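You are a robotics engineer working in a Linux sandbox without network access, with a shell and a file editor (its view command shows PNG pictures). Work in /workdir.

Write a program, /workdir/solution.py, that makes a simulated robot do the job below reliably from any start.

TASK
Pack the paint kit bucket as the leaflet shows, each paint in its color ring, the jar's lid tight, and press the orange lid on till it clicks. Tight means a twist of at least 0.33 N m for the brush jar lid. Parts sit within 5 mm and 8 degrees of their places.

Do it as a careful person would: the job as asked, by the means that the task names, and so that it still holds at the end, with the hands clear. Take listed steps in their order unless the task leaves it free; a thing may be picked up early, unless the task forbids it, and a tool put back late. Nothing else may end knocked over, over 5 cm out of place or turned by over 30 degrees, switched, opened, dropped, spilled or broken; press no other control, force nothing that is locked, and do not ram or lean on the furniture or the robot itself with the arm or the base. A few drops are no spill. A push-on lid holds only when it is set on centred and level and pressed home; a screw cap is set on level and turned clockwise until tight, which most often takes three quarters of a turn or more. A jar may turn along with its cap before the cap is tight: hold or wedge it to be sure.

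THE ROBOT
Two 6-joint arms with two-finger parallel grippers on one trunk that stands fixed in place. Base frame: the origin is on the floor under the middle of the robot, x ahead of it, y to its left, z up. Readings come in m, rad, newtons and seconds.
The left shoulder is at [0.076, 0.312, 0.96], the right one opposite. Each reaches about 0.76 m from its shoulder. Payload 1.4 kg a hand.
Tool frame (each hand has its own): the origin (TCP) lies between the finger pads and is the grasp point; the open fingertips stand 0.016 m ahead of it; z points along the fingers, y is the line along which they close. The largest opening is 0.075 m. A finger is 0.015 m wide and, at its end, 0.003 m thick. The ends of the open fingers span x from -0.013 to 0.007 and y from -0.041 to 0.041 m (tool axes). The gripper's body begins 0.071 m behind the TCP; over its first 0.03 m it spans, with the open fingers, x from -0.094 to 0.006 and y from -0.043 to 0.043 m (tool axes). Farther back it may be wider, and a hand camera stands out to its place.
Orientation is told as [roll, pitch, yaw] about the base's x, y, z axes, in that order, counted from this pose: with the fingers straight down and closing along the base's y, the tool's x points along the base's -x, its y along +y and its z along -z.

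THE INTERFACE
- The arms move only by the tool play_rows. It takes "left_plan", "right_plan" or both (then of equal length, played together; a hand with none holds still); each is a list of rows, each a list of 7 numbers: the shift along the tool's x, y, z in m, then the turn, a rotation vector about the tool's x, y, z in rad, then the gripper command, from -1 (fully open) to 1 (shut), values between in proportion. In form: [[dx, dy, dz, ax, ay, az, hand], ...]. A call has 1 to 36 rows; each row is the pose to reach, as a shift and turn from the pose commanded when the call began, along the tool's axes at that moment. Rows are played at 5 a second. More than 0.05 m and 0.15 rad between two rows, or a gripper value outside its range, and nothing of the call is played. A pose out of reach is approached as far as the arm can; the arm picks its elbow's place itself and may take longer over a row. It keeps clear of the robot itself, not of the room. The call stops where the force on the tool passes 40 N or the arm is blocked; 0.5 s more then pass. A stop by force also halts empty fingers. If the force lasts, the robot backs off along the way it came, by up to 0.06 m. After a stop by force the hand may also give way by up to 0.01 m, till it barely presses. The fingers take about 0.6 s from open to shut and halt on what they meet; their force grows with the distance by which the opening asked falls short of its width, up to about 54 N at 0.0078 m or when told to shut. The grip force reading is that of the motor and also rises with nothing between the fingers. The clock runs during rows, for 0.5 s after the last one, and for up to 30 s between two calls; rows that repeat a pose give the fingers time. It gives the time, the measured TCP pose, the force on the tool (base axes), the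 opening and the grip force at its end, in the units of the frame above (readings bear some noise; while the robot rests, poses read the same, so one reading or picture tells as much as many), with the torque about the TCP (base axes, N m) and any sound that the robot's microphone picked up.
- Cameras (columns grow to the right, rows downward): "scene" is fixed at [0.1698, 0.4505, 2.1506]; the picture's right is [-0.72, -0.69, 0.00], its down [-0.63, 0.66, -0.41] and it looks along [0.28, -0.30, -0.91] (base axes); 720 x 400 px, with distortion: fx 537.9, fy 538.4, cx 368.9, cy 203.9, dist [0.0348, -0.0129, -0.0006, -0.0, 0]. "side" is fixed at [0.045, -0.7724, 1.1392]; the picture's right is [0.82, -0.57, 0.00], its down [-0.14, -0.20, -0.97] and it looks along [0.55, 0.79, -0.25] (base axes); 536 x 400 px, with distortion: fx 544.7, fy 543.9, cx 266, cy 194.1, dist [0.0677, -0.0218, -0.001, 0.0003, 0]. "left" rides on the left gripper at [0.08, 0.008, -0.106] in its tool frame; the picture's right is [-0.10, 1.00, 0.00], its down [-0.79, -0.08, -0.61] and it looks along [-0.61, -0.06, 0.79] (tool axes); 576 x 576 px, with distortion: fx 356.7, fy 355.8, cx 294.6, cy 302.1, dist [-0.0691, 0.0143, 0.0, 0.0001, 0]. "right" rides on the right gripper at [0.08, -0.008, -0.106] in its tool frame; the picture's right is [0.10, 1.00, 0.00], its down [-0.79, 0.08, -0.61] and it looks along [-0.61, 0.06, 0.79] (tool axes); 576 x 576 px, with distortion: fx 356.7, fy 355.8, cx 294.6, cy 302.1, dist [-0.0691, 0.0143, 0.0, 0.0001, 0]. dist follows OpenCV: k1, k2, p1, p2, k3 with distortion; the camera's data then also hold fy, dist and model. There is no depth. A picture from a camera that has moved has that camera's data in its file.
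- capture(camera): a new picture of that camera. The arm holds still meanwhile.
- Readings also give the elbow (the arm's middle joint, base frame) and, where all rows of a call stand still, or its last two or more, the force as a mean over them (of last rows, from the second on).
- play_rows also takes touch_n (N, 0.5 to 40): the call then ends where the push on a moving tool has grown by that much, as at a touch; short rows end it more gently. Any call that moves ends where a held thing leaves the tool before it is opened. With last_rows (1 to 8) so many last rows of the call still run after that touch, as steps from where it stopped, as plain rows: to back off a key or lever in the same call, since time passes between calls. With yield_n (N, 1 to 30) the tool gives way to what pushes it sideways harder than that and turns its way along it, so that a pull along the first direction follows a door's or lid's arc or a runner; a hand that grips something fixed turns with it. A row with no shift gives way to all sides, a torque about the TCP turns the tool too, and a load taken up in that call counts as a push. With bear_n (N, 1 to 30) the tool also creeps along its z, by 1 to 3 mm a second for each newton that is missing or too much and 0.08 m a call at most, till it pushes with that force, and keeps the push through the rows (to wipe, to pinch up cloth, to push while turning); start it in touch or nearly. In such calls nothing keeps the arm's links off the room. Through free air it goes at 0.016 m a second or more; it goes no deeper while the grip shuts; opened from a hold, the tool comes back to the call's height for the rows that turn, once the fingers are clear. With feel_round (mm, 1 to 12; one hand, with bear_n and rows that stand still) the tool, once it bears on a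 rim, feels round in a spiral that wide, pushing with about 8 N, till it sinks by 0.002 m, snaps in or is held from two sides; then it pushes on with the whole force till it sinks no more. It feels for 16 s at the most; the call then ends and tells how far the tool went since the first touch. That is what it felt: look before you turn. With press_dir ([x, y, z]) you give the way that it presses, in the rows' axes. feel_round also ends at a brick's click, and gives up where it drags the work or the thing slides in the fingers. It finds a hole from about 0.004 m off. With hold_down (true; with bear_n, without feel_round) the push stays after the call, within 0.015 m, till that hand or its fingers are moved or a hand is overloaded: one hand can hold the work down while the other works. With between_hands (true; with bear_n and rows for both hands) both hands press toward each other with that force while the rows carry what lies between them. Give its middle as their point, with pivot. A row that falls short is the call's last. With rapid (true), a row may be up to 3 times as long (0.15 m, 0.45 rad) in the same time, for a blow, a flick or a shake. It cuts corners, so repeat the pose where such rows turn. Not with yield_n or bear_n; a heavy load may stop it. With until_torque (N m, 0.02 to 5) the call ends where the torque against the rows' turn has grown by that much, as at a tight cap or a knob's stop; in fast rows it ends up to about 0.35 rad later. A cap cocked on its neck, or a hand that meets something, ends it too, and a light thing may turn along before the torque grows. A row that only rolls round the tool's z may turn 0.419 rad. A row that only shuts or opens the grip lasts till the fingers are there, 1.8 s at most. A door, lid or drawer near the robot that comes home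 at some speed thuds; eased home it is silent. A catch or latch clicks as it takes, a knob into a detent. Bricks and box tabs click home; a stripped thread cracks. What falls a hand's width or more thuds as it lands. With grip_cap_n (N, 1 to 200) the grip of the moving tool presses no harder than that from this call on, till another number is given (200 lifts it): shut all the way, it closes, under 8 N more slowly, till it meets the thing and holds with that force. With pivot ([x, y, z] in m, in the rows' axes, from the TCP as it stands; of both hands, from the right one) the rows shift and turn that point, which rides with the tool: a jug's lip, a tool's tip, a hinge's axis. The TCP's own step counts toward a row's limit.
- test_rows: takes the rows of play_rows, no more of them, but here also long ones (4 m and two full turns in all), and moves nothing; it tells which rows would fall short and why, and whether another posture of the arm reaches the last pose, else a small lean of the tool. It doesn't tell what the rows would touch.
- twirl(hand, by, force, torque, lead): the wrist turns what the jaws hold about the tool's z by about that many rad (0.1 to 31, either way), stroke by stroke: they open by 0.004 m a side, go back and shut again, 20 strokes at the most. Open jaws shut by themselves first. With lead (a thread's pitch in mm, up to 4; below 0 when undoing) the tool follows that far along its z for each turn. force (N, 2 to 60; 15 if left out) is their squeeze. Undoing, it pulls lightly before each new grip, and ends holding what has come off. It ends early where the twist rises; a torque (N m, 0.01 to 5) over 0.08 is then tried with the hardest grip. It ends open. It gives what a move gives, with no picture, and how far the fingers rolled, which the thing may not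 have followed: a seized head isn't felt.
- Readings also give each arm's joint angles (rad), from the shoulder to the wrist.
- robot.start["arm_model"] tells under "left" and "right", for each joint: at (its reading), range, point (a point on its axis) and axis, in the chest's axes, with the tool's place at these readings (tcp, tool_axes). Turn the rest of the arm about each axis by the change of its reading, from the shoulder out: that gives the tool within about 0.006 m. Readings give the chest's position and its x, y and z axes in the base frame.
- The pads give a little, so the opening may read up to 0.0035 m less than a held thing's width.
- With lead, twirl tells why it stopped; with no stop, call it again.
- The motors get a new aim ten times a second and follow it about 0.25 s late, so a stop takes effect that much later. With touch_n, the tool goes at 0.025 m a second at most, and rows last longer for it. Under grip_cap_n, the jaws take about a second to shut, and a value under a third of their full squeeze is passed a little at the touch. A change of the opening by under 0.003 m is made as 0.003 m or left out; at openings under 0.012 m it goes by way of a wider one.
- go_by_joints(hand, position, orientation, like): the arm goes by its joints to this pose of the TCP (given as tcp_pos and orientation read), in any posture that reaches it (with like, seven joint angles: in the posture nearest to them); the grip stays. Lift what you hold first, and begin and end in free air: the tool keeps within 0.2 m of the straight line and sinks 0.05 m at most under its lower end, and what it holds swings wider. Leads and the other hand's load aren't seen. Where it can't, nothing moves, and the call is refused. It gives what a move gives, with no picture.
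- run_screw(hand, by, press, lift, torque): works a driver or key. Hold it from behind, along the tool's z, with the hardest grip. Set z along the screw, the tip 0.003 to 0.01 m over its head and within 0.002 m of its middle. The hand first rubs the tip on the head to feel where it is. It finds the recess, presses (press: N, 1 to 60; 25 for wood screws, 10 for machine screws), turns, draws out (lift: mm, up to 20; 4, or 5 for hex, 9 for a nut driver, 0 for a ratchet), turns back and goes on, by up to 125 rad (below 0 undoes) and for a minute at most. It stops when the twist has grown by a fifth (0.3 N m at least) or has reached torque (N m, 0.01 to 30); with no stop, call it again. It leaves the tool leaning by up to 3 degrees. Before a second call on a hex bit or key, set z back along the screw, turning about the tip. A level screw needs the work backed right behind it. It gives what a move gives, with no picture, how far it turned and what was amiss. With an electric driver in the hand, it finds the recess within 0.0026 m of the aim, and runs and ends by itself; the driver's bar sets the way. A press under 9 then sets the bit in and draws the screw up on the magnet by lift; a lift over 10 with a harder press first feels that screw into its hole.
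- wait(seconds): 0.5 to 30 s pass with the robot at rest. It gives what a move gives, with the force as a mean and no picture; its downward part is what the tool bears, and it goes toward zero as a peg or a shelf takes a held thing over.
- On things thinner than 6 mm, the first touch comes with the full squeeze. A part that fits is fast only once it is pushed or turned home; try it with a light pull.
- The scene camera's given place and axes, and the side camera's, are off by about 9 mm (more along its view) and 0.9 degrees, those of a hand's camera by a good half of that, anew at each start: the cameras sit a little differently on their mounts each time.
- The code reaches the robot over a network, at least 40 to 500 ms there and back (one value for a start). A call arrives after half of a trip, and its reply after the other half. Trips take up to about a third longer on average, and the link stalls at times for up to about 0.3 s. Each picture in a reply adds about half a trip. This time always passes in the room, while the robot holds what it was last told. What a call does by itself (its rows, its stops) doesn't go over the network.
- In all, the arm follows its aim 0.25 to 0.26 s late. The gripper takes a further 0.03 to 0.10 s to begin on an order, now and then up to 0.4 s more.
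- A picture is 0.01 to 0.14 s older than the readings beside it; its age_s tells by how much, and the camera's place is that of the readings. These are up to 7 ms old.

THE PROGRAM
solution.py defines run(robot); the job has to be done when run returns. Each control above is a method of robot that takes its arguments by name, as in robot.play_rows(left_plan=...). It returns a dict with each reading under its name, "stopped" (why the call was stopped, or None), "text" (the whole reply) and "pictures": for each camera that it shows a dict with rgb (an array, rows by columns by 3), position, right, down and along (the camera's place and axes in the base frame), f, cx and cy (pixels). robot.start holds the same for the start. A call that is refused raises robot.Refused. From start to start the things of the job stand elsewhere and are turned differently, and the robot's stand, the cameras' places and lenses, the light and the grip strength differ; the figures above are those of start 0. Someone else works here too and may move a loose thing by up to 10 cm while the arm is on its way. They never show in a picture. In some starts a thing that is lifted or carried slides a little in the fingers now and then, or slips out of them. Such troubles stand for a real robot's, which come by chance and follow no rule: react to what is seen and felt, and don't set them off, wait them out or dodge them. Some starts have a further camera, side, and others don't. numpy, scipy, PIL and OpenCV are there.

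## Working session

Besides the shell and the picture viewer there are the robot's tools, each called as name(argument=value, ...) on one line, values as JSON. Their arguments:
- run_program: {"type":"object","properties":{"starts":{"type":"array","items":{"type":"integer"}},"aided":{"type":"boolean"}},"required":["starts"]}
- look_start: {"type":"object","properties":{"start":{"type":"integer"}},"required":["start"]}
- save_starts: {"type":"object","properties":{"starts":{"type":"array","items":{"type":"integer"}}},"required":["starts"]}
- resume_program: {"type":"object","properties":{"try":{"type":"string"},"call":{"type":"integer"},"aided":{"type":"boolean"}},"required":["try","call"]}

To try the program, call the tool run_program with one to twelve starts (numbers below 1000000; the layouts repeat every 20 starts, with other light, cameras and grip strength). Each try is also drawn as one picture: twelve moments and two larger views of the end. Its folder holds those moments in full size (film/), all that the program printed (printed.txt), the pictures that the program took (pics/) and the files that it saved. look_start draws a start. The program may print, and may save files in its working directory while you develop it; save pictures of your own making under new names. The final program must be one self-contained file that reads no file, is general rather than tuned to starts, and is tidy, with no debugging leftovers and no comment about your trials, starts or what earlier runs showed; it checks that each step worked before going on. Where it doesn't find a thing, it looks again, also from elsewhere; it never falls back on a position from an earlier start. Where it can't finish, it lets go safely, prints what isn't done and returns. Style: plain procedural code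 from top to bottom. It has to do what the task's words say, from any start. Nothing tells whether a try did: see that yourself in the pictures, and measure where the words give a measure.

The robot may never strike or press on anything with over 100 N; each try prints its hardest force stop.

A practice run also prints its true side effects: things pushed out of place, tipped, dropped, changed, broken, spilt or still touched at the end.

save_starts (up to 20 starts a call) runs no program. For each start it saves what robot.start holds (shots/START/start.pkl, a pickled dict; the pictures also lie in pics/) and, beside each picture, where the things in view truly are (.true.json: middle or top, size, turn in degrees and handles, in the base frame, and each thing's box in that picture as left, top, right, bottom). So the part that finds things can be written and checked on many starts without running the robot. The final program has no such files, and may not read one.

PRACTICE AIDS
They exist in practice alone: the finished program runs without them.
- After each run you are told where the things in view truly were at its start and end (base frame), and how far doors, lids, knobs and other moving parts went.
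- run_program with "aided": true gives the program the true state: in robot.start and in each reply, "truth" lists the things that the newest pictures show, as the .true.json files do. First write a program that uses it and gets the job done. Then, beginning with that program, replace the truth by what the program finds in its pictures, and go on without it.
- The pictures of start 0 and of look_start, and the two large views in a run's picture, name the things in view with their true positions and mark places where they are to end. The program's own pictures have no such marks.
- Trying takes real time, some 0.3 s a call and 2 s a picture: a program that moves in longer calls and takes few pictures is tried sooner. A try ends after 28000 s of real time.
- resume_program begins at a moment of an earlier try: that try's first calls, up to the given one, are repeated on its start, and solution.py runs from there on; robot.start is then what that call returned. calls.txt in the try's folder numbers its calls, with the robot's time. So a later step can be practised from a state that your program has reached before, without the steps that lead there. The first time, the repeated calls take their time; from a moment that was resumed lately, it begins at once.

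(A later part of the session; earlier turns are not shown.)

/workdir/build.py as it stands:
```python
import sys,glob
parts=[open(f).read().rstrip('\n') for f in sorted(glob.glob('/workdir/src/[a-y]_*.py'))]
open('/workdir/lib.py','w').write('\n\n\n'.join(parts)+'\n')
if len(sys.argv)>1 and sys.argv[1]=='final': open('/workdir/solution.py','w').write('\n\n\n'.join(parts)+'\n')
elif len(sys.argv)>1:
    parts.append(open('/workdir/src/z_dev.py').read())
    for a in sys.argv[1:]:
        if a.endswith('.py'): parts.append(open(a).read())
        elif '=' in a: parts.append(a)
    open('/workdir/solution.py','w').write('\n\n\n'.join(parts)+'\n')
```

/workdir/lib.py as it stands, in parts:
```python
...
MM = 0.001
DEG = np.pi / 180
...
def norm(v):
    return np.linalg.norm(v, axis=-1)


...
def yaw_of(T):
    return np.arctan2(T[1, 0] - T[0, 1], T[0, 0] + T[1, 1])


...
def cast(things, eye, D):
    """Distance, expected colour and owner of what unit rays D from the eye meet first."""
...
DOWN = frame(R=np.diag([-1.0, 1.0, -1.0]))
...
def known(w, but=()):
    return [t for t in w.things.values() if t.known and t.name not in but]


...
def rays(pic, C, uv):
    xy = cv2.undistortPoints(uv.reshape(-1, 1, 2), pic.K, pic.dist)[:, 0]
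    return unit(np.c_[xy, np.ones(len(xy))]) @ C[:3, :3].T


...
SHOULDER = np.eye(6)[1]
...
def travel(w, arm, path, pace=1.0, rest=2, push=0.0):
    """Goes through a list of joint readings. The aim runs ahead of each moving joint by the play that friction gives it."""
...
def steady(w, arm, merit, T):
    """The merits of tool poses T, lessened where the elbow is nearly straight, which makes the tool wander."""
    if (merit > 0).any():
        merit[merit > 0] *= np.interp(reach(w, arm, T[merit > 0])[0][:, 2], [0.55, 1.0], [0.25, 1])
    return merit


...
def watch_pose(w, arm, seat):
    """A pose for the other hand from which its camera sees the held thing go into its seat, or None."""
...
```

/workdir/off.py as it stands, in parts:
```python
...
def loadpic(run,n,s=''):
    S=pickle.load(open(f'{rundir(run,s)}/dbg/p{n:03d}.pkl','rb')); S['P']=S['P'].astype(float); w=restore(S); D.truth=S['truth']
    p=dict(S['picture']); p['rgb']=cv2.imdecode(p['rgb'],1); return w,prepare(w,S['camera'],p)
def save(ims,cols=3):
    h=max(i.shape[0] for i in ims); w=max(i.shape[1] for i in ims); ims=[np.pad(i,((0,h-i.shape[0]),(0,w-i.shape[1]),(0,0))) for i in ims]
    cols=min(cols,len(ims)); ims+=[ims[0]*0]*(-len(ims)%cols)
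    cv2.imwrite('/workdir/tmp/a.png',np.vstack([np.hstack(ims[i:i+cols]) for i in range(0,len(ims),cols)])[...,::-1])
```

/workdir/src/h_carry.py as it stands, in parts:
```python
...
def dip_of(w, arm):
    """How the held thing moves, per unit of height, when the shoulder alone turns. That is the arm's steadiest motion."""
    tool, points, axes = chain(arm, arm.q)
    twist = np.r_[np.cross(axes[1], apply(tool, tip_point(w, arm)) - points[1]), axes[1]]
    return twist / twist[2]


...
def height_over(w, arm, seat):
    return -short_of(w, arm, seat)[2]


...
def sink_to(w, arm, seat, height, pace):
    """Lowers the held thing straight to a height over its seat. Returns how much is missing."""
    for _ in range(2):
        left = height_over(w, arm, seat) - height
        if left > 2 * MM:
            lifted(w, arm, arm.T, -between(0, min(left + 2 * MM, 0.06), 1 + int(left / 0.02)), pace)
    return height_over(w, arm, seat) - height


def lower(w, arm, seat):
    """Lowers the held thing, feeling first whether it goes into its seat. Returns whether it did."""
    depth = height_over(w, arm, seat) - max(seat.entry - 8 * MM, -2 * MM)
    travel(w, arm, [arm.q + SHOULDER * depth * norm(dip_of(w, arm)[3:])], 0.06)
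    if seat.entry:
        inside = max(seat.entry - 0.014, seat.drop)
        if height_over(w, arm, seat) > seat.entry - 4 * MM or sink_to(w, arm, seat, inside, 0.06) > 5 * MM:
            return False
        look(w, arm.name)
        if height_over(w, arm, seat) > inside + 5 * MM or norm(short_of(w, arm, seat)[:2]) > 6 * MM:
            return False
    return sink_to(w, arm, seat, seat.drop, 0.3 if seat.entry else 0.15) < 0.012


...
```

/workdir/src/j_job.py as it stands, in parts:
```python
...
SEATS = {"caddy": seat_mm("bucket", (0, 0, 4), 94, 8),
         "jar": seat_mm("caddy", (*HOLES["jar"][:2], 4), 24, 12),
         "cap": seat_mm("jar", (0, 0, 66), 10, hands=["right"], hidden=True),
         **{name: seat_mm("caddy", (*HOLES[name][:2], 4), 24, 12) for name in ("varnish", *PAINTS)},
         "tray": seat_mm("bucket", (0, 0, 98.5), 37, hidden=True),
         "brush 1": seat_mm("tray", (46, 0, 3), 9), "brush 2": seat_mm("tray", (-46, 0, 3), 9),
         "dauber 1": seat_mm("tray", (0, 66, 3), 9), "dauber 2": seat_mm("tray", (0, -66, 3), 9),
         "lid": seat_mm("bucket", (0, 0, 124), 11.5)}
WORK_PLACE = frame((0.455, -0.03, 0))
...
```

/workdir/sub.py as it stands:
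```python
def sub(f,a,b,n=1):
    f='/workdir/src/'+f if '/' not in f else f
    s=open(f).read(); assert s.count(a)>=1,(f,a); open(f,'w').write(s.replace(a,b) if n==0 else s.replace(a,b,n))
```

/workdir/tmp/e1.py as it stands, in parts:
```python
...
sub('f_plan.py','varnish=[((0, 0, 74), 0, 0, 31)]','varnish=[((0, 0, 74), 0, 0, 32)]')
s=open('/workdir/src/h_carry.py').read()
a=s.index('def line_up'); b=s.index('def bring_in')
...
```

```bash
cd /workdir && for d in runs/040_* runs/036_*; do awk '/STEP 29/,/press_home/' $d/dbg/log.txt | grep "lower" | sed "s|^|$(basename $d) |" | cut -c1-150; done; awk '/STEP 29/,/END/' runs/045_start13/dbg/log.txt | grep -v home | cut -c1-170
```

```text
040_start11 [883]   lower False from [-0.2  0.5 18.9] to [ 0.9 -0.6  9.1] drop 0 Fz 1.0->2.5
040_start11 [894]   lower True from [ 0.7 -0.  17.8] to [ 1.7 -3.5  3.2] drop 0 Fz -0.5->5.9
040_start13 [1009]   lower False from [-0.4  0.3 17.7] to [ 0.5 -0.2 10.5] drop 0 Fz 0.1->2.1
040_start13 [1015]   lower True from [ 0.9 -0.6 18.4] to [ 0.8 -1.8  1.7] drop 0 Fz -2.5->5.1
040_start14 [826]   lower True from [ 0.7  0.4 17.6] to [ 0.4 -1.7  2.5] drop 0 Fz 0.7->4.0
040_start15 [900]   lower True from [ 0.5 -0.  15.7] to [ 0.6 -1.7  1.7] drop 0 Fz 0.1->1.6
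040_start16 [972]   lower True from [-0.4  0.4 18.6] to [ 0.2 -2.6  1.8] drop 0 Fz 0.9->1.4
040_start17 [886]   lower True from [ 0.2 -0.1 20.1] to [ 0.5 -2.4  1.9] drop 0 Fz 0.6->0.6
040_start19 [746]   lower True from [ 0.2 -0.7 18.3] to [ 0.1 -3.2  1. ] drop 0 Fz 0.5->1.2
036_start5 [2112]   lower True from [-0.1  0.4 17.9] to [ 1.3 -3.9  2. ] drop 0 Fz 0.1->3.1
[874] == STEP 29 pack lid real 1559
[877]   look 222 l all 0.77 low:
[884]   look 223 l all 0.79 low:
[884] draw_near -> None
[884] take lid at [487.1 278.6  -0.4] left merit 5.3 lean 30 bearing -89
[888]   look 224 l all 0.91 low: | lid 0.93/121 err [ 0.8  4.1 -4.9] tilt 0.1/0
[892]   look 225 l all 0.87 low: | lid 0.86/96 err [ 0.8  4.1 -4.9] tilt 0.1/0
[897]   shut 13.4
[897] take -> True
[901]   look 226 l all 0.94 low: | lid 0.92/89 err [ 1.2 -1.5 -1.8] rel tilt 0.7/1
[903]   look 227 l all 0.93 low: | lid 0.91/88 err [ 0.  -1.7 -1.3] rel tilt 1.1/1
[907]   look 228 l all 0.94 low: | lid 0.92/89 err [ 0.3 -1.8 -1.9] rel tilt 1.6/2
[911]   look 229 l all 0.95 low: | lid 0.94/89 err [ 1.1 -2.5 -1.4] rel tilt 1.3/1
[912]   lower False from [-0.2 -0.1 -0.9] to [-0.5  0.5  9.9] q2 1.09 drop 0 Fz 0.3->0.3
[915]   look 230 l all 0.95 low: | lid 0.93/89 err [ 0.2 -2.6 -1.1] rel tilt 0.2/0
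[919]   look 231 l all 0.95 low: | lid 0.93/89 err [ 0.5 -1.7 -1. ] rel tilt 0.7/1
[921]   look 232 l all 0.94 low: | lid 0.93/89 err [ 0.7 -2.3 -1.2] rel tilt 0.9/1
[922]   lower False from [ 0.3 -0.9 -0.7] to [-0.6 -1.   9. ] q2 1.06 drop 0 Fz 1.2->-0.6
[925]   look 233 l all 0.95 low: | lid 0.93/89 err [-0.1 -2.6  0.1] rel tilt 0.4/0
[926]   lower False from [-1.7 -0.1 -3.5] to [-1.7 -0.1 10.6] q2 1.04 drop 0 Fz -2.3->-0.4
[929]   look 234 l all 0.93 low: | lid 0.91/89 err [ 0.2 -2.3 -0.6] rel tilt 1.1/1
[933]   look 235 l all 0.93 low: | lid 0.91/89 err [ 0.  -2.6 -1.3] rel tilt 0.6/1
[934]   lower False from [-0.5  1.9 -0.8] to [0.  1.3 9.9] q2 1.06 drop 0 Fz -0.2->-0.4
[937]   look 236 l all 0.93 low: | lid 0.92/89 err [-0.  -1.9 -1.1] rel tilt 0.5/0
[941]   look 237 l all 0.95 low: | lid 0.93/89 err [ 0.9 -2.3 -1. ] rel tilt 0.2/1
[945]   look 238 l all 0.94 low: | lid 0.92/89 err [ 0.3 -1.9 -0.6] rel tilt 0.7/1
[946]   lower False from [ 1.9 -0.3 -1.1] to [ 1.2 -1.3  9.6] q2 1.03 drop 0 Fz 1.0->-0.1
[949]   look 239 l all 0.93 low: | lid 0.92/89 err [-0.1 -3.  -1.1] rel tilt 0.4/0
[953]   look 240 l all 0.94 low: | lid 0.92/89 err [ 0.9 -3.3 -0.8] rel tilt 0.2/1
[957]   look 241 l all 0.94 low: | lid 0.92/89 err [-0.1 -3.3 -1.3] rel tilt 0.1/0
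[961]   look 242 l all 0.94 low: | lid 0.93/89 err [ 0.4 -3.1 -1.4] rel tilt 0.9/1
[961]   lower True from [ 0.1 -2.5  0.2] to [ 0.4 -3.8  1.6] q2 1.02 drop 0 Fz -0.8->4.2
[965]   ! play_rows {} heard: snap
[970]   look 243 l all 0.94 low: | lid 0.93/118 err [ 0.6 -0.9 -1.2] rel tilt 0.2/0
[971] END real 1787
```

```bash
cd /workdir && python m.py 45 s=start13 225 226 241 242 243 223
```

```text
(no output)
```

View /workdir/tmp/a.png

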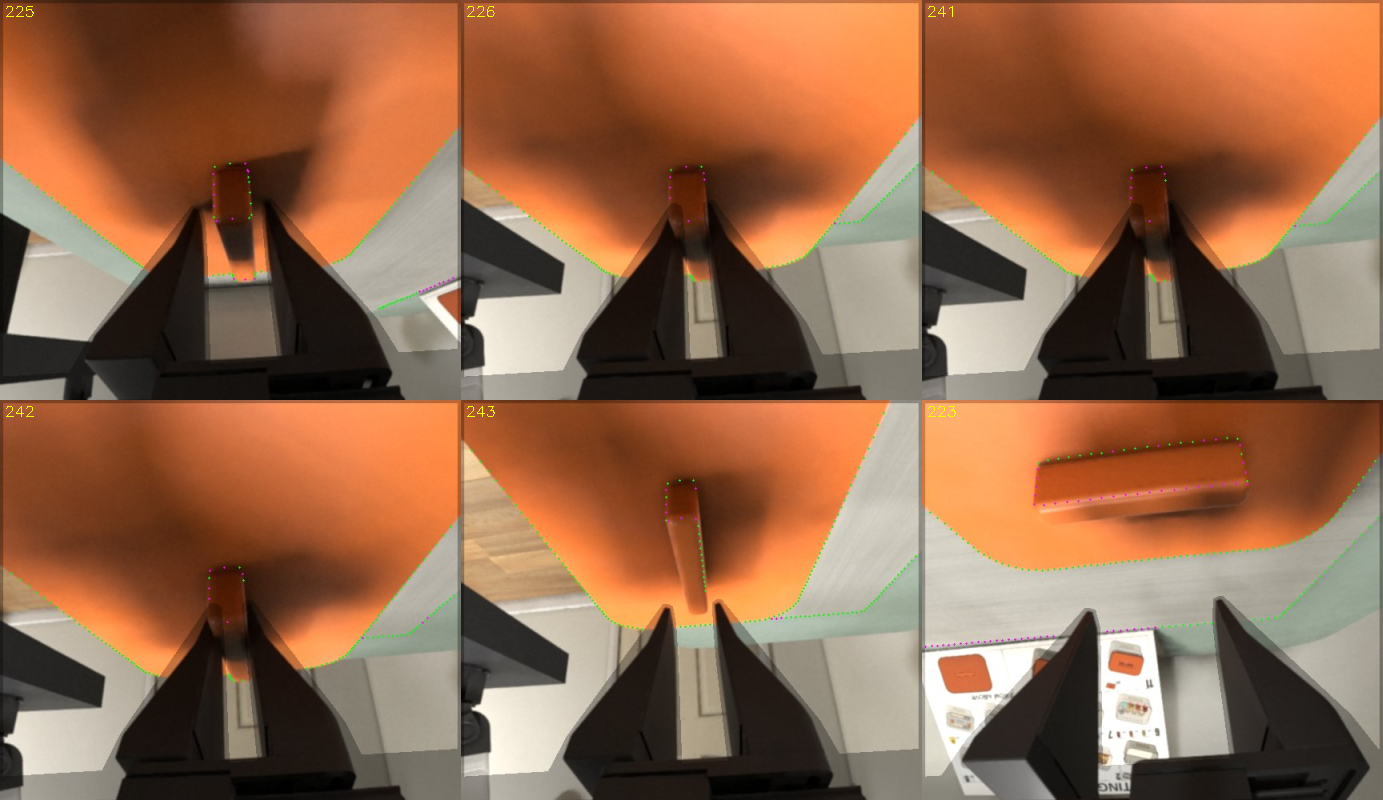

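```bash
cd /workdir && cat > tmp/ed.py <<'EOF'
from sub import sub
sub('j_job.py','(0, 0, 124), 11.5)}','(0, 0, 124), 11.5, hidden=True)}')
sub('h_carry.py','''    depth = height_over(w, arm, seat) - max(seat.entry - 8 * MM, -2 * MM)
    travel(w, arm, [arm.q + SHOULDER * depth * norm(dip_of(w, arm)[3:])], 0.06)
''','''    for _ in range(2):
        depth = height_over(w, arm, seat) - max(seat.entry - 8 * MM, -2 * MM)
        if depth > 4 * MM:
            travel(w, arm, [arm.q + SHOULDER * depth * norm(dip_of(w, arm)[3:])], 0.06)
''')
EOF
./r tmp/ed.py
cat > tmp/t8.py <<'EOF'
from off import *
w,pic=loadpic(45,226,'13'); arm=w.arms['left']; p=watch_pose(w,arm,SEATS['lid']); print(p if p is None else (p[:3,3]*1e3, yaw_of(p@DOWN)/DEG, np.arccos(-p[2,2])/DEG))
w.arms['right'].T=p; pic.C=p@w.arms['right'].mount; T=known(w); pic.clear[:]=1
uv=np.mgrid[0:576:3,0:576:3].reshape(2,-1).T[:,::-1].astype(float); d,c,o=cast(T,pic.C[:3,3],rays(pic,pic.C,uv)); save([cv2.resize(c.reshape(192,192,3).astype('u1'),None,fx=3,fy=3)])
EOF
./r tmp/t8.py
```

```text
(array([ 337. , -150.4,  289.8]), np.float64(45.0), np.float64(42.0))
```

View /workdir/tmp/a.png

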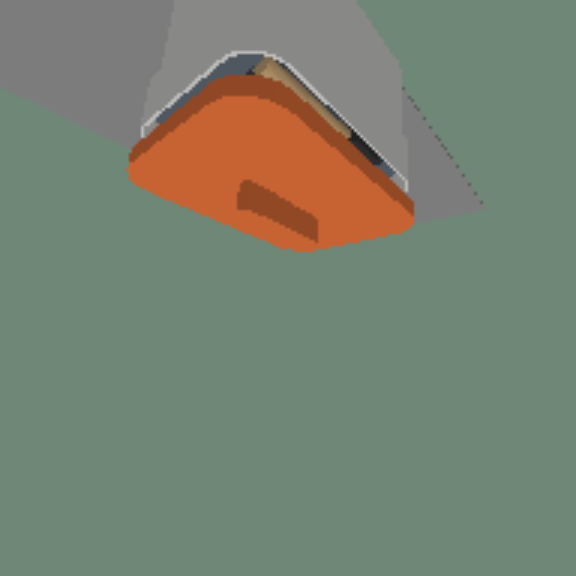

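```bash
cd /workdir && python build.py dev VERB=1 && python -c "import solution"
```

```text
(no output)
```

run_program(starts=[20,21,22,23,24,25,26,27,28,29,30,32], aided=true)

```text
start 20: the program ran to its end; ended at 2677 s after 1229 calls; force stops 0; side effects: kit yellow on the floor; picture: runs/046_start20/film.png
truly, at the start (base frame, m): paint caddy middle [0.505, -0.29, 0.791], turned -90.0 degrees; travel paint middle [0.455, 0.253, 0.79], turned -16.0 degrees; travel paint middle [0.525, 0.385, 0.79], turned 95.0 degrees; travel paint middle [0.455, 0.385, 0.79], turned -90.0 degrees; travel paint middle [0.525, 0.253, 0.79], turned 169.0 degrees; travel paint middle [0.455, 0.187, 0.79], turned 21.0 degrees; travel paint middle [0.455, 0.319, 0.79], turned -53.0 degrees; varnish bottle middle [0.525, 0.319, 0.79], turned -10.0 degrees; brush jar middle [0.525, 0.187, 0.787], turned -90.0 degrees; brush tray middle [0.68, -0.295, 0.766], turned -90.0 degrees; short foam brush middle [0.445, -0.01, 0.757], turned -90.0 degrees; sponge dauber middle [0.45, -0.14, 0.764], turned -90.0 degrees; short foam brush middle [0.5, -0.01, 0.757], turned -90.0 degrees; sponge dauber middle [0.515, -0.14, 0.764], turned -90.0 degrees; brush jar lid middle [0.455, 0.13, 0.757], turned -90.0 degrees; paint kit lid middle [0.665, 0.285, 0.768], turned -90.0 degrees
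truly, at the end (base frame, m): paint caddy middle [0.497, -0.029, 0.795], turned -104.0 degrees; travel paint middle [0.455, 0.253, 0.79], turned -16.0 degrees; travel paint middle [0.525, 0.385, 0.79], turned 95.0 degrees; travel paint middle [0.329, 0.292, 0.015], turned -130.0 degrees; travel paint middle [0.525, 0.253, 0.79], turned 169.0 degrees; travel paint middle [0.455, 0.187, 0.79], turned 21.0 degrees; travel paint middle [0.455, 0.319, 0.79], turned -53.0 degrees; varnish bottle middle [0.517, -0.103, 0.798], turned -99.0 degrees; brush jar middle [0.445, -0.087, 0.795], turned 160.0 degrees; brush tray middle [0.68, -0.295, 0.766], turned -90.0 degrees; short foam brush middle [0.458, -0.424, 0.757], turned -178.0 degrees; sponge dauber middle [0.416, -0.392, 0.764], turned -92.0 degrees; short foam brush middle [0.412, 0.292, 0.757], turned -89.0 degrees; sponge dauber middle [0.416, -0.177, 0.764], turned -16.0 degrees; brush jar lid middle [0.445, -0.087, 0.829], turned -81.0 degrees; paint kit lid middle [0.665, 0.285, 0.768], turned -90.0 degrees
the jar's lid is tight: 0.65 N m
trying again, as the yellow was not found
tion.py", line 1354, in hunt
    raise RuntimeError(f"the {name} was not found")
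RuntimeError: the yellow was not found

[1229 2677s] END real 3194

start 21: the program ran to its end; ended at 2275 s after 1000 calls; force stops 0; side effects: none; picture: runs/046_start21/film.png
truly, at the start (base frame, m): paint caddy middle [0.505, -0.29, 0.791], turned -90.0 degrees; travel paint middle [0.455, 0.253, 0.79], turned -16.0 degrees; travel paint middle [0.525, 0.385, 0.79], turned 95.0 degrees; travel paint middle [0.455, 0.385, 0.79], turned -90.0 degrees; travel paint middle [0.525, 0.253, 0.79], turned 169.0 degrees; travel paint middle [0.455, 0.187, 0.79], turned 21.0 degrees; travel paint middle [0.455, 0.319, 0.79], turned -53.0 degrees; varnish bottle middle [0.525, 0.319, 0.79], turned -10.0 degrees; brush jar middle [0.525, 0.187, 0.787], turned -90.0 degrees; brush tray middle [0.68, -0.295, 0.766], turned -90.0 degrees; short foam brush middle [0.445, -0.01, 0.757], turned -90.0 degrees; sponge dauber middle [0.45, -0.14, 0.764], turned -90.0 degrees; short foam brush middle [0.5, -0.01, 0.757], turned -90.0 degrees; sponge dauber middle [0.515, -0.14, 0.764], turned -90.0 degrees; brush jar lid middle [0.455, 0.13, 0.757], turned -90.0 degrees; paint kit lid middle [0.665, 0.285, 0.768], turned -90.0 degrees
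truly, at the end (base frame, m): paint caddy middle [0.465, -0.023, 0.795], turned -91.0 degrees; travel paint middle [0.427, 0.047, 0.798], turned 61.0 degrees; travel paint middle [0.426, 0.002, 0.798], turned -12.0 degrees; travel paint middle [0.424, -0.045, 0.798], turned -102.0 degrees; travel paint middle [0.504, 0.044, 0.798], turned -175.0 degrees; travel paint middle [0.504, -0.002, 0.798], turned -16.0 degrees; travel paint middle [0.503, -0.048, 0.798], turned -118.0 degrees; varnish bottle middle [0.501, -0.092, 0.798], turned -60.0 degrees; brush jar middle [0.428, -0.091, 0.795], turned -170.0 degrees; brush tray middle [0.465, -0.023, 0.864], turned -90.0 degrees; short foam brush middle [0.418, -0.025, 0.859], turned -90.0 degrees; sponge dauber middle [0.464, 0.044, 0.866], turned 85.0 degrees; short foam brush middle [0.512, -0.024, 0.859], turned -90.0 degrees; sponge dauber middle [0.465, -0.089, 0.869], turned -53.0 degrees; brush jar lid middle [0.428, -0.091, 0.829], turned -79.0 degrees; paint kit lid middle [0.466, -0.023, 0.895], turned -90.0 degrees
the jar's lid is tight: 0.61 N m
[1000 2275s] END real 2614

start 22: the program ran to its end; ended at 1611 s after 792 calls; force stops 0; side effects: none; picture: runs/046_start22/film.png
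truly, at the start (base frame, m): paint caddy middle [0.505, -0.29, 0.791], turned -90.0 degrees; travel paint middle [0.455, 0.253, 0.79], turned -16.0 degrees; travel paint middle [0.525, 0.385, 0.79], turned 95.0 degrees; travel paint middle [0.455, 0.385, 0.79], turned -90.0 degrees; travel paint middle [0.525, 0.253, 0.79], turned 169.0 degrees; travel paint middle [0.455, 0.187, 0.79], turned 21.0 degrees; travel paint middle [0.455, 0.319, 0.79], turned -53.0 degrees; varnish bottle middle [0.525, 0.319, 0.79], turned -10.0 degrees; brush jar middle [0.525, 0.187, 0.787], turned -90.0 degrees; brush tray middle [0.68, -0.295, 0.766], turned -90.0 degrees; short foam brush middle [0.445, -0.01, 0.757], turned -90.0 degrees; sponge dauber middle [0.45, -0.14, 0.764], turned -90.0 degrees; short foam brush middle [0.5, -0.01, 0.757], turned -90.0 degrees; sponge dauber middle [0.515, -0.14, 0.764], turned -90.0 degrees; brush jar lid middle [0.455, 0.13, 0.757], turned -90.0 degrees; paint kit lid middle [0.665, 0.285, 0.768], turned -90.0 degrees
truly, at the end (base frame, m): paint caddy middle [0.446, -0.028, 0.795], turned -92.0 degrees; travel paint middle [0.41, 0.043, 0.798], turned 62.0 degrees; travel paint middle [0.408, -0.002, 0.798], turned -10.0 degrees; travel paint middle [0.406, -0.048, 0.798], turned 161.0 degrees; travel paint middle [0.487, 0.04, 0.798], turned -179.0 degrees; travel paint middle [0.485, -0.007, 0.798], turned -14.0 degrees; travel paint middle [0.485, -0.053, 0.798], turned -114.0 degrees; varnish bottle middle [0.481, -0.097, 0.798], turned -54.0 degrees; brush jar middle [0.407, -0.095, 0.795], turned -150.0 degrees; brush tray middle [0.446, -0.026, 0.864], turned -92.0 degrees; short foam brush middle [0.492, -0.03, 0.859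], turned -92.0 degrees; sponge dauber middle [0.442, -0.093, 0.866], turned -115.0 degrees; short foam brush middle [0.399, -0.025, 0.859], turned -92.0 degrees; sponge dauber middle [0.448, 0.039, 0.866], turned 64.0 degrees; brush jar lid middle [0.407, -0.095, 0.828], turned -177.0 degrees; paint kit lid middle [0.447, -0.026, 0.893], turned -92.0 degrees
the jar's lid is tight: 0.61 N m
[792 1611s] END real 2012

start 23: the program ran to its end; ended at 1723 s after 899 calls; force stops 0; side effects: none; picture: runs/046_start23/film.png
truly, at the start (base frame, m): paint caddy middle [0.505, -0.29, 0.791], turned -90.0 degrees; travel paint middle [0.455, 0.253, 0.79], turned -16.0 degrees; travel paint middle [0.525, 0.385, 0.79], turned 95.0 degrees; travel paint middle [0.455, 0.385, 0.79], turned -90.0 degrees; travel paint middle [0.525, 0.253, 0.79], turned 169.0 degrees; travel paint middle [0.455, 0.187, 0.79], turned 21.0 degrees; travel paint middle [0.455, 0.319, 0.79], turned -53.0 degrees; varnish bottle middle [0.525, 0.319, 0.79], turned -10.0 degrees; brush jar middle [0.525, 0.187, 0.787], turned -90.0 degrees; brush tray middle [0.68, -0.295, 0.766], turned -90.0 degrees; short foam brush middle [0.445, -0.01, 0.757], turned -90.0 degrees; sponge dauber middle [0.45, -0.14, 0.764], turned -90.0 degrees; short foam brush middle [0.5, -0.01, 0.757], turned -90.0 degrees; sponge dauber middle [0.515, -0.14, 0.764], turned -90.0 degrees; brush jar lid middle [0.455, 0.13, 0.757], turned -90.0 degrees; paint kit lid middle [0.665, 0.285, 0.768], turned -90.0 degrees
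truly, at the end (base frame, m): paint caddy middle [0.453, -0.025, 0.795], turned -90.0 degrees; travel paint middle [0.414, 0.045, 0.798], turned -102.0 degrees; travel paint middle [0.414, -0.001, 0.798], turned -8.0 degrees; travel paint middle [0.415, -0.047, 0.798], turned 163.0 degrees; travel paint middle [0.491, 0.044, 0.798], turned -176.0 degrees; travel paint middle [0.491, -0.002, 0.798], turned -13.0 degrees; travel paint middle [0.491, -0.047, 0.798], turned -97.0 degrees; varnish bottle middle [0.491, -0.093, 0.798], turned -49.0 degrees; brush jar middle [0.418, -0.092, 0.795], turned -153.0 degrees; brush tray middle [0.453, -0.025, 0.864], turned -89.0 degrees; short foam brush middle [0.407, -0.027, 0.859], turned -89.0 degrees; sponge dauber middle [0.452, -0.092, 0.866], turned -89.0 degrees; short foam brush middle [0.498, -0.027, 0.859], turned -89.0 degrees; sponge dauber middle [0.452, 0.039, 0.866], turned -2.0 degrees; brush jar lid middle [0.418, -0.092, 0.829], turned 91.0 degrees; paint kit lid middle [0.454, -0.026, 0.893], turned -89.0 degrees
the jar's lid is tight: 0.62 N m
[899 1723s] END real 2113

start 24: the program ran to its end; ended at 1811 s after 802 calls; force stops 0; side effects: none; picture: runs/046_start24/film.png
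truly, at the start (base frame, m): paint caddy middle [0.505, -0.29, 0.791], turned -90.0 degrees; travel paint middle [0.455, 0.253, 0.79], turned -16.0 degrees; travel paint middle [0.525, 0.385, 0.79], turned 95.0 degrees; travel paint middle [0.455, 0.385, 0.79], turned -90.0 degrees; travel paint middle [0.525, 0.253, 0.79], turned 169.0 degrees; travel paint middle [0.455, 0.187, 0.79], turned 21.0 degrees; travel paint middle [0.455, 0.319, 0.79], turned -53.0 degrees; varnish bottle middle [0.525, 0.319, 0.79], turned -10.0 degrees; brush jar middle [0.525, 0.187, 0.787], turned -90.0 degrees; brush tray middle [0.68, -0.295, 0.766], turned -90.0 degrees; short foam brush middle [0.445, -0.01, 0.757], turned -90.0 degrees; sponge dauber middle [0.45, -0.14, 0.764], turned -90.0 degrees; short foam brush middle [0.5, -0.01, 0.757], turned -90.0 degrees; sponge dauber middle [0.515, -0.14, 0.764], turned -90.0 degrees; brush jar lid middle [0.455, 0.13, 0.757], turned -90.0 degrees; paint kit lid middle [0.665, 0.285, 0.768], turned -90.0 degrees
truly, at the end (base frame, m): paint caddy middle [0.425, -0.236, 0.795], turned -90.0 degrees; travel paint middle [0.386, -0.166, 0.798], turned -107.0 degrees; travel paint middle [0.386, -0.212, 0.798], turned -9.0 degrees; travel paint middle [0.386, -0.258, 0.798], turned 172.0 degrees; travel paint middle [0.463, -0.168, 0.798], turned -174.0 degrees; travel paint middle [0.463, -0.214, 0.798], turned -8.0 degrees; travel paint middle [0.463, -0.259, 0.798], turned -101.0 degrees; varnish bottle middle [0.461, -0.305, 0.798], turned -57.0 degrees; brush jar middle [0.388, -0.305, 0.795], turned -150.0 degrees; brush tray middle [0.426, -0.236, 0.864], turned -90.0 degrees; short foam brush middle [0.47, -0.237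, 0.859], turned -90.0 degrees; sponge dauber middle [0.424, -0.303, 0.866], turned -92.0 degrees; short foam brush middle [0.379, -0.235, 0.859], turned -90.0 degrees; sponge dauber middle [0.425, -0.171, 0.866], turned 62.0 degrees; brush jar lid middle [0.388, -0.305, 0.828], turned 155.0 degrees; paint kit lid middle [0.464, 0.291, 0.768], turned -90.0 degrees
the jar's lid is tight: 0.63 N m
trying again, as the bucket was not found
tion.py", line 1354, in hunt
    raise RuntimeError(f"the {name} was not found")
RuntimeError: the bucket was not found

[802 1810s] END real 2187

start 25: the program ran to its end; ended at 1491 s after 788 calls; force stops 1, the hardest at 40 N; side effects: none; picture: runs/046_start25/film.png
truly, at the start (base frame, m): paint caddy middle [0.505, -0.29, 0.791], turned -90.0 degrees; travel paint middle [0.455, 0.253, 0.79], turned -16.0 degrees; travel paint middle [0.525, 0.385, 0.79], turned 95.0 degrees; travel paint middle [0.455, 0.385, 0.79], turned -90.0 degrees; travel paint middle [0.525, 0.253, 0.79], turned 169.0 degrees; travel paint middle [0.455, 0.187, 0.79], turned 21.0 degrees; travel paint middle [0.455, 0.319, 0.79], turned -53.0 degrees; varnish bottle middle [0.525, 0.319, 0.79], turned -10.0 degrees; brush jar middle [0.525, 0.187, 0.787], turned -90.0 degrees; brush tray middle [0.68, -0.295, 0.766], turned -90.0 degrees; short foam brush middle [0.445, -0.01, 0.757], turned -90.0 degrees; sponge dauber middle [0.45, -0.14, 0.764], turned -90.0 degrees; short foam brush middle [0.5, -0.01, 0.757], turned -90.0 degrees; sponge dauber middle [0.515, -0.14, 0.764], turned -90.0 degrees; brush jar lid middle [0.455, 0.13, 0.757], turned -90.0 degrees; paint kit lid middle [0.665, 0.285, 0.768],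 turned -90.0 degrees
truly, at the end (base frame, m): paint caddy middle [0.449, -0.024, 0.795], turned -93.0 degrees; travel paint middle [0.412, 0.047, 0.798], turned -111.0 degrees; travel paint middle [0.411, 0.002, 0.798], turned -12.0 degrees; travel paint middle [0.407, -0.044, 0.798], turned -132.0 degrees; travel paint middle [0.49, 0.043, 0.798], turned -177.0 degrees; travel paint middle [0.487, -0.004, 0.798], turned -14.0 degrees; travel paint middle [0.485, -0.048, 0.798], turned -104.0 degrees; varnish bottle middle [0.483, -0.094, 0.798], turned -87.0 degrees; brush jar middle [0.409, -0.091, 0.795], turned -133.0 degrees; brush tray middle [0.45, -0.024, 0.864], turned -92.0 degrees; short foam brush middle [0.496, -0.028, 0.859], turned -92.0 degrees; sponge dauber middle [0.453, 0.042, 0.866], turned 160.0 degrees; short foam brush middle [0.404, -0.022, 0.859], turned -93.0 degrees; sponge dauber middle [0.445, -0.091, 0.866], turned -15.0 degrees; brush jar lid middle [0.409, -0.091, 0.828], turned -172.0 degrees; paint kit lid middle [0.449, -0.025, 0.893], turned -92.0 degrees
the jar's lid is tight: 0.67 N m
[788 1491s] END real 1884

start 26: the program ran to its end; ended at 2207 s after 890 calls; force stops 0; side effects: none; picture: runs/046_start26/film.png
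truly, at the start (base frame, m): paint caddy middle [0.505, -0.29, 0.791], turned -90.0 degrees; travel paint middle [0.455, 0.253, 0.79], turned -16.0 degrees; travel paint middle [0.525, 0.385, 0.79], turned 95.0 degrees; travel paint middle [0.455, 0.385, 0.79], turned -90.0 degrees; travel paint middle [0.525, 0.253, 0.79], turned 169.0 degrees; travel paint middle [0.455, 0.187, 0.79], turned 21.0 degrees; travel paint middle [0.455, 0.319, 0.79], turned -53.0 degrees; varnish bottle middle [0.525, 0.319, 0.79], turned -10.0 degrees; brush jar middle [0.525, 0.187, 0.787], turned -90.0 degrees; brush tray middle [0.68, -0.295, 0.766], turned -90.0 degrees; short foam brush middle [0.445, -0.01, 0.757], turned -90.0 degrees; sponge dauber middle [0.45, -0.14, 0.764], turned -90.0 degrees; short foam brush middle [0.5, -0.01, 0.757], turned -90.0 degrees; sponge dauber middle [0.515, -0.14, 0.764], turned -90.0 degrees; brush jar lid middle [0.455, 0.13, 0.757], turned -90.0 degrees; paint kit lid middle [0.665, 0.285, 0.768], turned -90.0 degrees
truly, at the end (base frame, m): paint caddy middle [0.439, -0.034, 0.795], turned -90.0 degrees; travel paint middle [0.399, 0.036, 0.798], turned -62.0 degrees; travel paint middle [0.399, -0.011, 0.798], turned -157.0 degrees; travel paint middle [0.399, -0.056, 0.798], turned 3.0 degrees; travel paint middle [0.477, 0.036, 0.798], turned -53.0 degrees; travel paint middle [0.478, -0.01, 0.798], turned -53.0 degrees; travel paint middle [0.478, -0.057, 0.798], turned -94.0 degrees; varnish bottle middle [0.476, -0.102, 0.798], turned -57.0 degrees; brush jar middle [0.402, -0.102, 0.795], turned -157.0 degrees; brush tray middle [0.44, -0.035, 0.864], turned -90.0 degrees; short foam brush middle [0.487, -0.034, 0.859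], turned -90.0 degrees; sponge dauber middle [0.439, -0.101, 0.866], turned -98.0 degrees; short foam brush middle [0.394, -0.034, 0.859], turned -89.0 degrees; sponge dauber middle [0.438, 0.031, 0.866], turned 21.0 degrees; brush jar lid middle [0.402, -0.102, 0.828], turned 49.0 degrees; paint kit lid middle [0.44, -0.036, 0.893], turned -90.0 degrees
the jar's lid is tight: 0.70 N m
[890 2206s] END real 2466

start 27: the program ran to its end; ended at 97 s after 22 calls; force stops 0; side effects: none; picture: runs/046_start27/film.png
truly, at the start (base frame, m): paint caddy middle [0.505, -0.29, 0.791], turned -90.0 degrees; travel paint middle [0.455, 0.253, 0.79], turned -16.0 degrees; travel paint middle [0.525, 0.385, 0.79], turned 95.0 degrees; travel paint middle [0.455, 0.385, 0.79], turned -90.0 degrees; travel paint middle [0.525, 0.253, 0.79], turned 169.0 degrees; travel paint middle [0.455, 0.187, 0.79], turned 21.0 degrees; travel paint middle [0.455, 0.319, 0.79], turned -53.0 degrees; varnish bottle middle [0.525, 0.319, 0.79], turned -10.0 degrees; brush jar middle [0.525, 0.187, 0.787], turned -90.0 degrees; brush tray middle [0.68, -0.295, 0.766], turned -90.0 degrees; short foam brush middle [0.445, -0.01, 0.757], turned -90.0 degrees; sponge dauber middle [0.45, -0.14, 0.764], turned -90.0 degrees; short foam brush middle [0.5, -0.01, 0.757], turned -90.0 degrees; sponge dauber middle [0.515, -0.14, 0.764], turned -90.0 degrees; brush jar lid middle [0.455, 0.13, 0.757], turned -90.0 degrees; paint kit lid middle [0.665, 0.285, 0.768], turned -90.0 degrees
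truly, at the end (base frame, m): paint caddy middle [0.505, -0.29, 0.791], turned -90.0 degrees; travel paint middle [0.455, 0.253, 0.79], turned -16.0 degrees; travel paint middle [0.525, 0.385, 0.79], turned 95.0 degrees; travel paint middle [0.455, 0.385, 0.79], turned -90.0 degrees; travel paint middle [0.525, 0.253, 0.79], turned 169.0 degrees; travel paint middle [0.455, 0.187, 0.79], turned 21.0 degrees; travel paint middle [0.455, 0.319, 0.79], turned -53.0 degrees; varnish bottle middle [0.525, 0.319, 0.79], turned -10.0 degrees; brush jar middle [0.525, 0.187, 0.787], turned -90.0 degrees; brush tray middle [0.68, -0.295, 0.766], turned -90.0 degrees; short foam brush middle [0.445, -0.01, 0.757], turned -90.0 degrees; sponge dauber middle [0.45, -0.14, 0.764], turned -90.0 degrees; short foam brush middle [0.527, 0.041, 0.757], turned -82.0 degrees; sponge dauber middle [0.515, -0.14, 0.764], turned -90.0 degrees; brush jar lid middle [0.455, 0.13, 0.757], turned -90.0 degrees; paint kit lid middle [0.665, 0.285, 0.768], turned -90.0 degrees
ntimeError(f"the {name} could not be brought to its place")
RuntimeError: the brush 1 could not be brought to its place

[22 97s] END real 363

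start 28: the program ran to its end; ended at 733 s after 367 calls; force stops 1, the hardest at 40 N; side effects: none; picture: runs/046_start28/film.png
truly, at the start (base frame, m): paint caddy middle [0.505, -0.29, 0.791], turned -90.0 degrees; travel paint middle [0.455, 0.253, 0.79], turned -16.0 degrees; travel paint middle [0.525, 0.385, 0.79], turned 95.0 degrees; travel paint middle [0.455, 0.385, 0.79], turned -90.0 degrees; travel paint middle [0.525, 0.253, 0.79], turned 169.0 degrees; travel paint middle [0.455, 0.187, 0.79], turned 21.0 degrees; travel paint middle [0.455, 0.319, 0.79], turned -53.0 degrees; varnish bottle middle [0.525, 0.319, 0.79], turned -10.0 degrees; brush jar middle [0.525, 0.187, 0.787], turned -90.0 degrees; brush tray middle [0.68, -0.295, 0.766], turned -90.0 degrees; short foam brush middle [0.445, -0.01, 0.757], turned -90.0 degrees; sponge dauber middle [0.45, -0.14, 0.764], turned -90.0 degrees; short foam brush middle [0.5, -0.01, 0.757], turned -90.0 degrees; sponge dauber middle [0.515, -0.14, 0.764], turned -90.0 degrees; brush jar lid middle [0.455, 0.13, 0.757], turned -90.0 degrees; paint kit lid middle [0.665, 0.285, 0.768], turned -90.0 degrees
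truly, at the end (base frame, m): paint caddy middle [0.459, -0.028, 0.795], turned -89.0 degrees; travel paint middle [0.455, 0.253, 0.79], turned -16.0 degrees; travel paint middle [0.525, 0.385, 0.79], turned 95.0 degrees; travel paint middle [0.455, 0.385, 0.79], turned -90.0 degrees; travel paint middle [0.525, 0.253, 0.79], turned 169.0 degrees; travel paint middle [0.455, 0.187, 0.79], turned 21.0 degrees; travel paint middle [0.455, 0.319, 0.79], turned -53.0 degrees; varnish bottle middle [0.525, 0.319, 0.79], turned -10.0 degrees; brush jar middle [0.425, -0.08, 0.802], turned -6.0 degrees; brush tray middle [0.68, -0.295, 0.766], turned -90.0 degrees; short foam brush middle [0.411, -0.231, 0.757], turned -90.0 degrees; sponge dauber middle [0.412, -0.336, 0.764], turned -96.0 degrees; short foam brush middle [0.453, -0.428, 0.757], turned -179.0 degrees; sponge dauber middle [0.411, -0.385, 0.764], turned -9.0 degrees; brush jar lid middle [0.422, -0.115, 0.803], turned 167.0 degrees; paint kit lid middle [0.665, 0.285, 0.768], turned -90.0 degrees
trying again, as the jar's lid could not be gripped again
olution.py", line 1354, in hunt
    raise RuntimeError(f"the {name} was not found")
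RuntimeError: the cap was not found

[367 733s] END real 1038

start 29: the program ran to its end; ended at 1811 s after 932 calls; force stops 0; side effects: none; picture: runs/046_start29/film.png
truly, at the start (base frame, m): paint caddy middle [0.505, -0.29, 0.791], turned -90.0 degrees; travel paint middle [0.455, 0.253, 0.79], turned -16.0 degrees; travel paint middle [0.525, 0.385, 0.79], turned 95.0 degrees; travel paint middle [0.455, 0.385, 0.79], turned -90.0 degrees; travel paint middle [0.525, 0.253, 0.79], turned 169.0 degrees; travel paint middle [0.455, 0.187, 0.79], turned 21.0 degrees; travel paint middle [0.455, 0.319, 0.79], turned -53.0 degrees; varnish bottle middle [0.525, 0.319, 0.79], turned -10.0 degrees; brush jar middle [0.525, 0.187, 0.787], turned -90.0 degrees; brush tray middle [0.68, -0.295, 0.766], turned -90.0 degrees; short foam brush middle [0.445, -0.01, 0.757], turned -90.0 degrees; sponge dauber middle [0.45, -0.14, 0.764], turned -90.0 degrees; short foam brush middle [0.5, -0.01, 0.757], turned -90.0 degrees; sponge dauber middle [0.515, -0.14, 0.764], turned -90.0 degrees; brush jar lid middle [0.455, 0.13, 0.757], turned -90.0 degrees; paint kit lid middle [0.665, 0.285, 0.768], turned -90.0 degrees
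truly, at the end (base frame, m): paint caddy middle [0.455, -0.033, 0.795], turned -91.0 degrees; travel paint middle [0.416, 0.037, 0.798], turned -57.0 degrees; travel paint middle [0.415, -0.008, 0.798], turned -9.0 degrees; travel paint middle [0.414, -0.055, 0.798], turned -117.0 degrees; travel paint middle [0.494, 0.036, 0.798], turned -39.0 degrees; travel paint middle [0.493, -0.01, 0.798], turned -54.0 degrees; travel paint middle [0.493, -0.058, 0.798], turned -100.0 degrees; varnish bottle middle [0.491, -0.101, 0.798], turned -73.0 degrees; brush jar middle [0.417, -0.102, 0.795], turned -169.0 degrees; brush tray middle [0.455, -0.034, 0.864], turned -90.0 degrees; short foam brush middle [0.5, -0.035, 0.859], turned -90.0 degrees; sponge dauber middle [0.453, -0.101, 0.866], turned -62.0 degrees; short foam brush middle [0.407, -0.034, 0.859], turned -90.0 degrees; sponge dauber middle [0.454, 0.032, 0.866], turned 13.0 degrees; brush jar lid middle [0.417, -0.102, 0.829], turned -42.0 degrees; paint kit lid middle [0.455, -0.034, 0.893], turned -90.0 degrees
the jar's lid is tight: 0.61 N m
[932 1811s] END real 2137

start 30: the program ran to its end; ended at 1726 s after 806 calls; force stops 0; side effects: none; picture: runs/046_start30/film.png
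truly, at the start (base frame, m): paint caddy middle [0.505, -0.29, 0.791], turned -90.0 degrees; travel paint middle [0.455, 0.253, 0.79], turned -16.0 degrees; travel paint middle [0.525, 0.385, 0.79], turned 95.0 degrees; travel paint middle [0.455, 0.385, 0.79], turned -90.0 degrees; travel paint middle [0.525, 0.253, 0.79], turned 169.0 degrees; travel paint middle [0.455, 0.187, 0.79], turned 21.0 degrees; travel paint middle [0.455, 0.319, 0.79], turned -53.0 degrees; varnish bottle middle [0.525, 0.319, 0.79], turned -10.0 degrees; brush jar middle [0.525, 0.187, 0.787], turned -90.0 degrees; brush tray middle [0.68, -0.295, 0.766], turned -90.0 degrees; short foam brush middle [0.445, -0.01, 0.757], turned -90.0 degrees; sponge dauber middle [0.45, -0.14, 0.764], turned -90.0 degrees; short foam brush middle [0.5, -0.01, 0.757], turned -90.0 degrees; sponge dauber middle [0.515, -0.14, 0.764], turned -90.0 degrees; brush jar lid middle [0.455, 0.13, 0.757], turned -90.0 degrees; paint kit lid middle [0.665, 0.285, 0.768], turned -90.0 degrees
truly, at the end (base frame, m): paint caddy middle [0.461, -0.028, 0.795], turned -89.0 degrees; travel paint middle [0.419, 0.041, 0.798], turned 64.0 degrees; travel paint middle [0.421, -0.005, 0.798], turned -10.0 degrees; travel paint middle [0.422, -0.052, 0.798], turned 75.0 degrees; travel paint middle [0.497, 0.042, 0.798], turned -172.0 degrees; travel paint middle [0.499, -0.004, 0.798], turned -9.0 degrees; travel paint middle [0.5, -0.049, 0.798], turned -100.0 degrees; varnish bottle middle [0.5, -0.094, 0.798], turned -71.0 degrees; brush jar middle [0.427, -0.096, 0.795], turned 175.0 degrees; brush tray middle [0.46, -0.025, 0.864], turned -89.0 degrees; short foam brush middle [0.414, -0.027, 0.859],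 turned -89.0 degrees; sponge dauber middle [0.461, -0.093, 0.866], turned 71.0 degrees; short foam brush middle [0.506, -0.026, 0.859], turned -89.0 degrees; sponge dauber middle [0.458, 0.04, 0.866], turned 18.0 degrees; brush jar lid middle [0.427, -0.096, 0.829], turned 167.0 degrees; paint kit lid middle [0.461, -0.026, 0.893], turned -89.0 degrees
the jar's lid is tight: 0.65 N m
[806 1726s] END real 2109

start 32: the program ran to its end; ended at 3686 s after 1651 calls; force stops 0; side effects: kit lid is still touched; picture: runs/046_start32/film.png
truly, at the start (base frame, m): paint caddy middle [0.505, -0.29, 0.791], turned -90.0 degrees; travel paint middle [0.455, 0.253, 0.79], turned -16.0 degrees; travel paint middle [0.525, 0.385, 0.79], turned 95.0 degrees; travel paint middle [0.455, 0.385, 0.79], turned -90.0 degrees; travel paint middle [0.525, 0.253, 0.79], turned 169.0 degrees; travel paint middle [0.455, 0.187, 0.79], turned 21.0 degrees; travel paint middle [0.455, 0.319, 0.79], turned -53.0 degrees; varnish bottle middle [0.525, 0.319, 0.79], turned -10.0 degrees; brush jar middle [0.525, 0.187, 0.787], turned -90.0 degrees; brush tray middle [0.68, -0.295, 0.766], turned -90.0 degrees; short foam brush middle [0.445, -0.01, 0.757], turned -90.0 degrees; sponge dauber middle [0.45, -0.14, 0.764], turned -90.0 degrees; short foam brush middle [0.5, -0.01, 0.757], turned -90.0 degrees; sponge dauber middle [0.515, -0.14, 0.764], turned -90.0 degrees; brush jar lid middle [0.455, 0.13, 0.757], turned -90.0 degrees; paint kit lid middle [0.665, 0.285, 0.768], turned -90.0 degrees
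truly, at the end (base frame, m): paint caddy middle [0.486, -0.017, 0.795], turned -91.0 degrees; travel paint middle [0.448, 0.053, 0.798], turned -103.0 degrees; travel paint middle [0.447, 0.007, 0.798], turned -11.0 degrees; travel paint middle [0.446, -0.039, 0.798], turned 72.0 degrees; travel paint middle [0.538, 0.046, 0.822], turned -179.0 degrees; travel paint middle [0.526, 0.005, 0.798], turned -13.0 degrees; travel paint middle [0.524, -0.042, 0.798], turned -103.0 degrees; varnish bottle middle [0.522, -0.086, 0.798], turned -106.0 degrees; brush jar middle [0.449, -0.086, 0.795], turned -144.0 degrees; brush tray middle [0.484, -0.019, 0.874], turned -90.0 degrees; short foam brush middle [0.437, -0.02, 0.864], turned -89.0 degrees; sponge dauber middle [0.483, -0.085, 0.873], turned -166.0 degrees; short foam brush middle [0.529, -0.017, 0.873], turned -90.0 degrees; sponge dauber middle [0.482, 0.046, 0.877], turned 21.0 degrees; brush jar lid middle [0.449, -0.086, 0.829], turned 42.0 degrees; paint kit lid middle [0.487, -0.018, 0.905], turned -91.0 degrees
the jar's lid is tight: 0.62 N m
                                                                ^^^^^^^^^^^^^^^^^^^^^^^^^^^^^^^
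TimeoutError: dev limit

[1651 3685s] END real 4204
```

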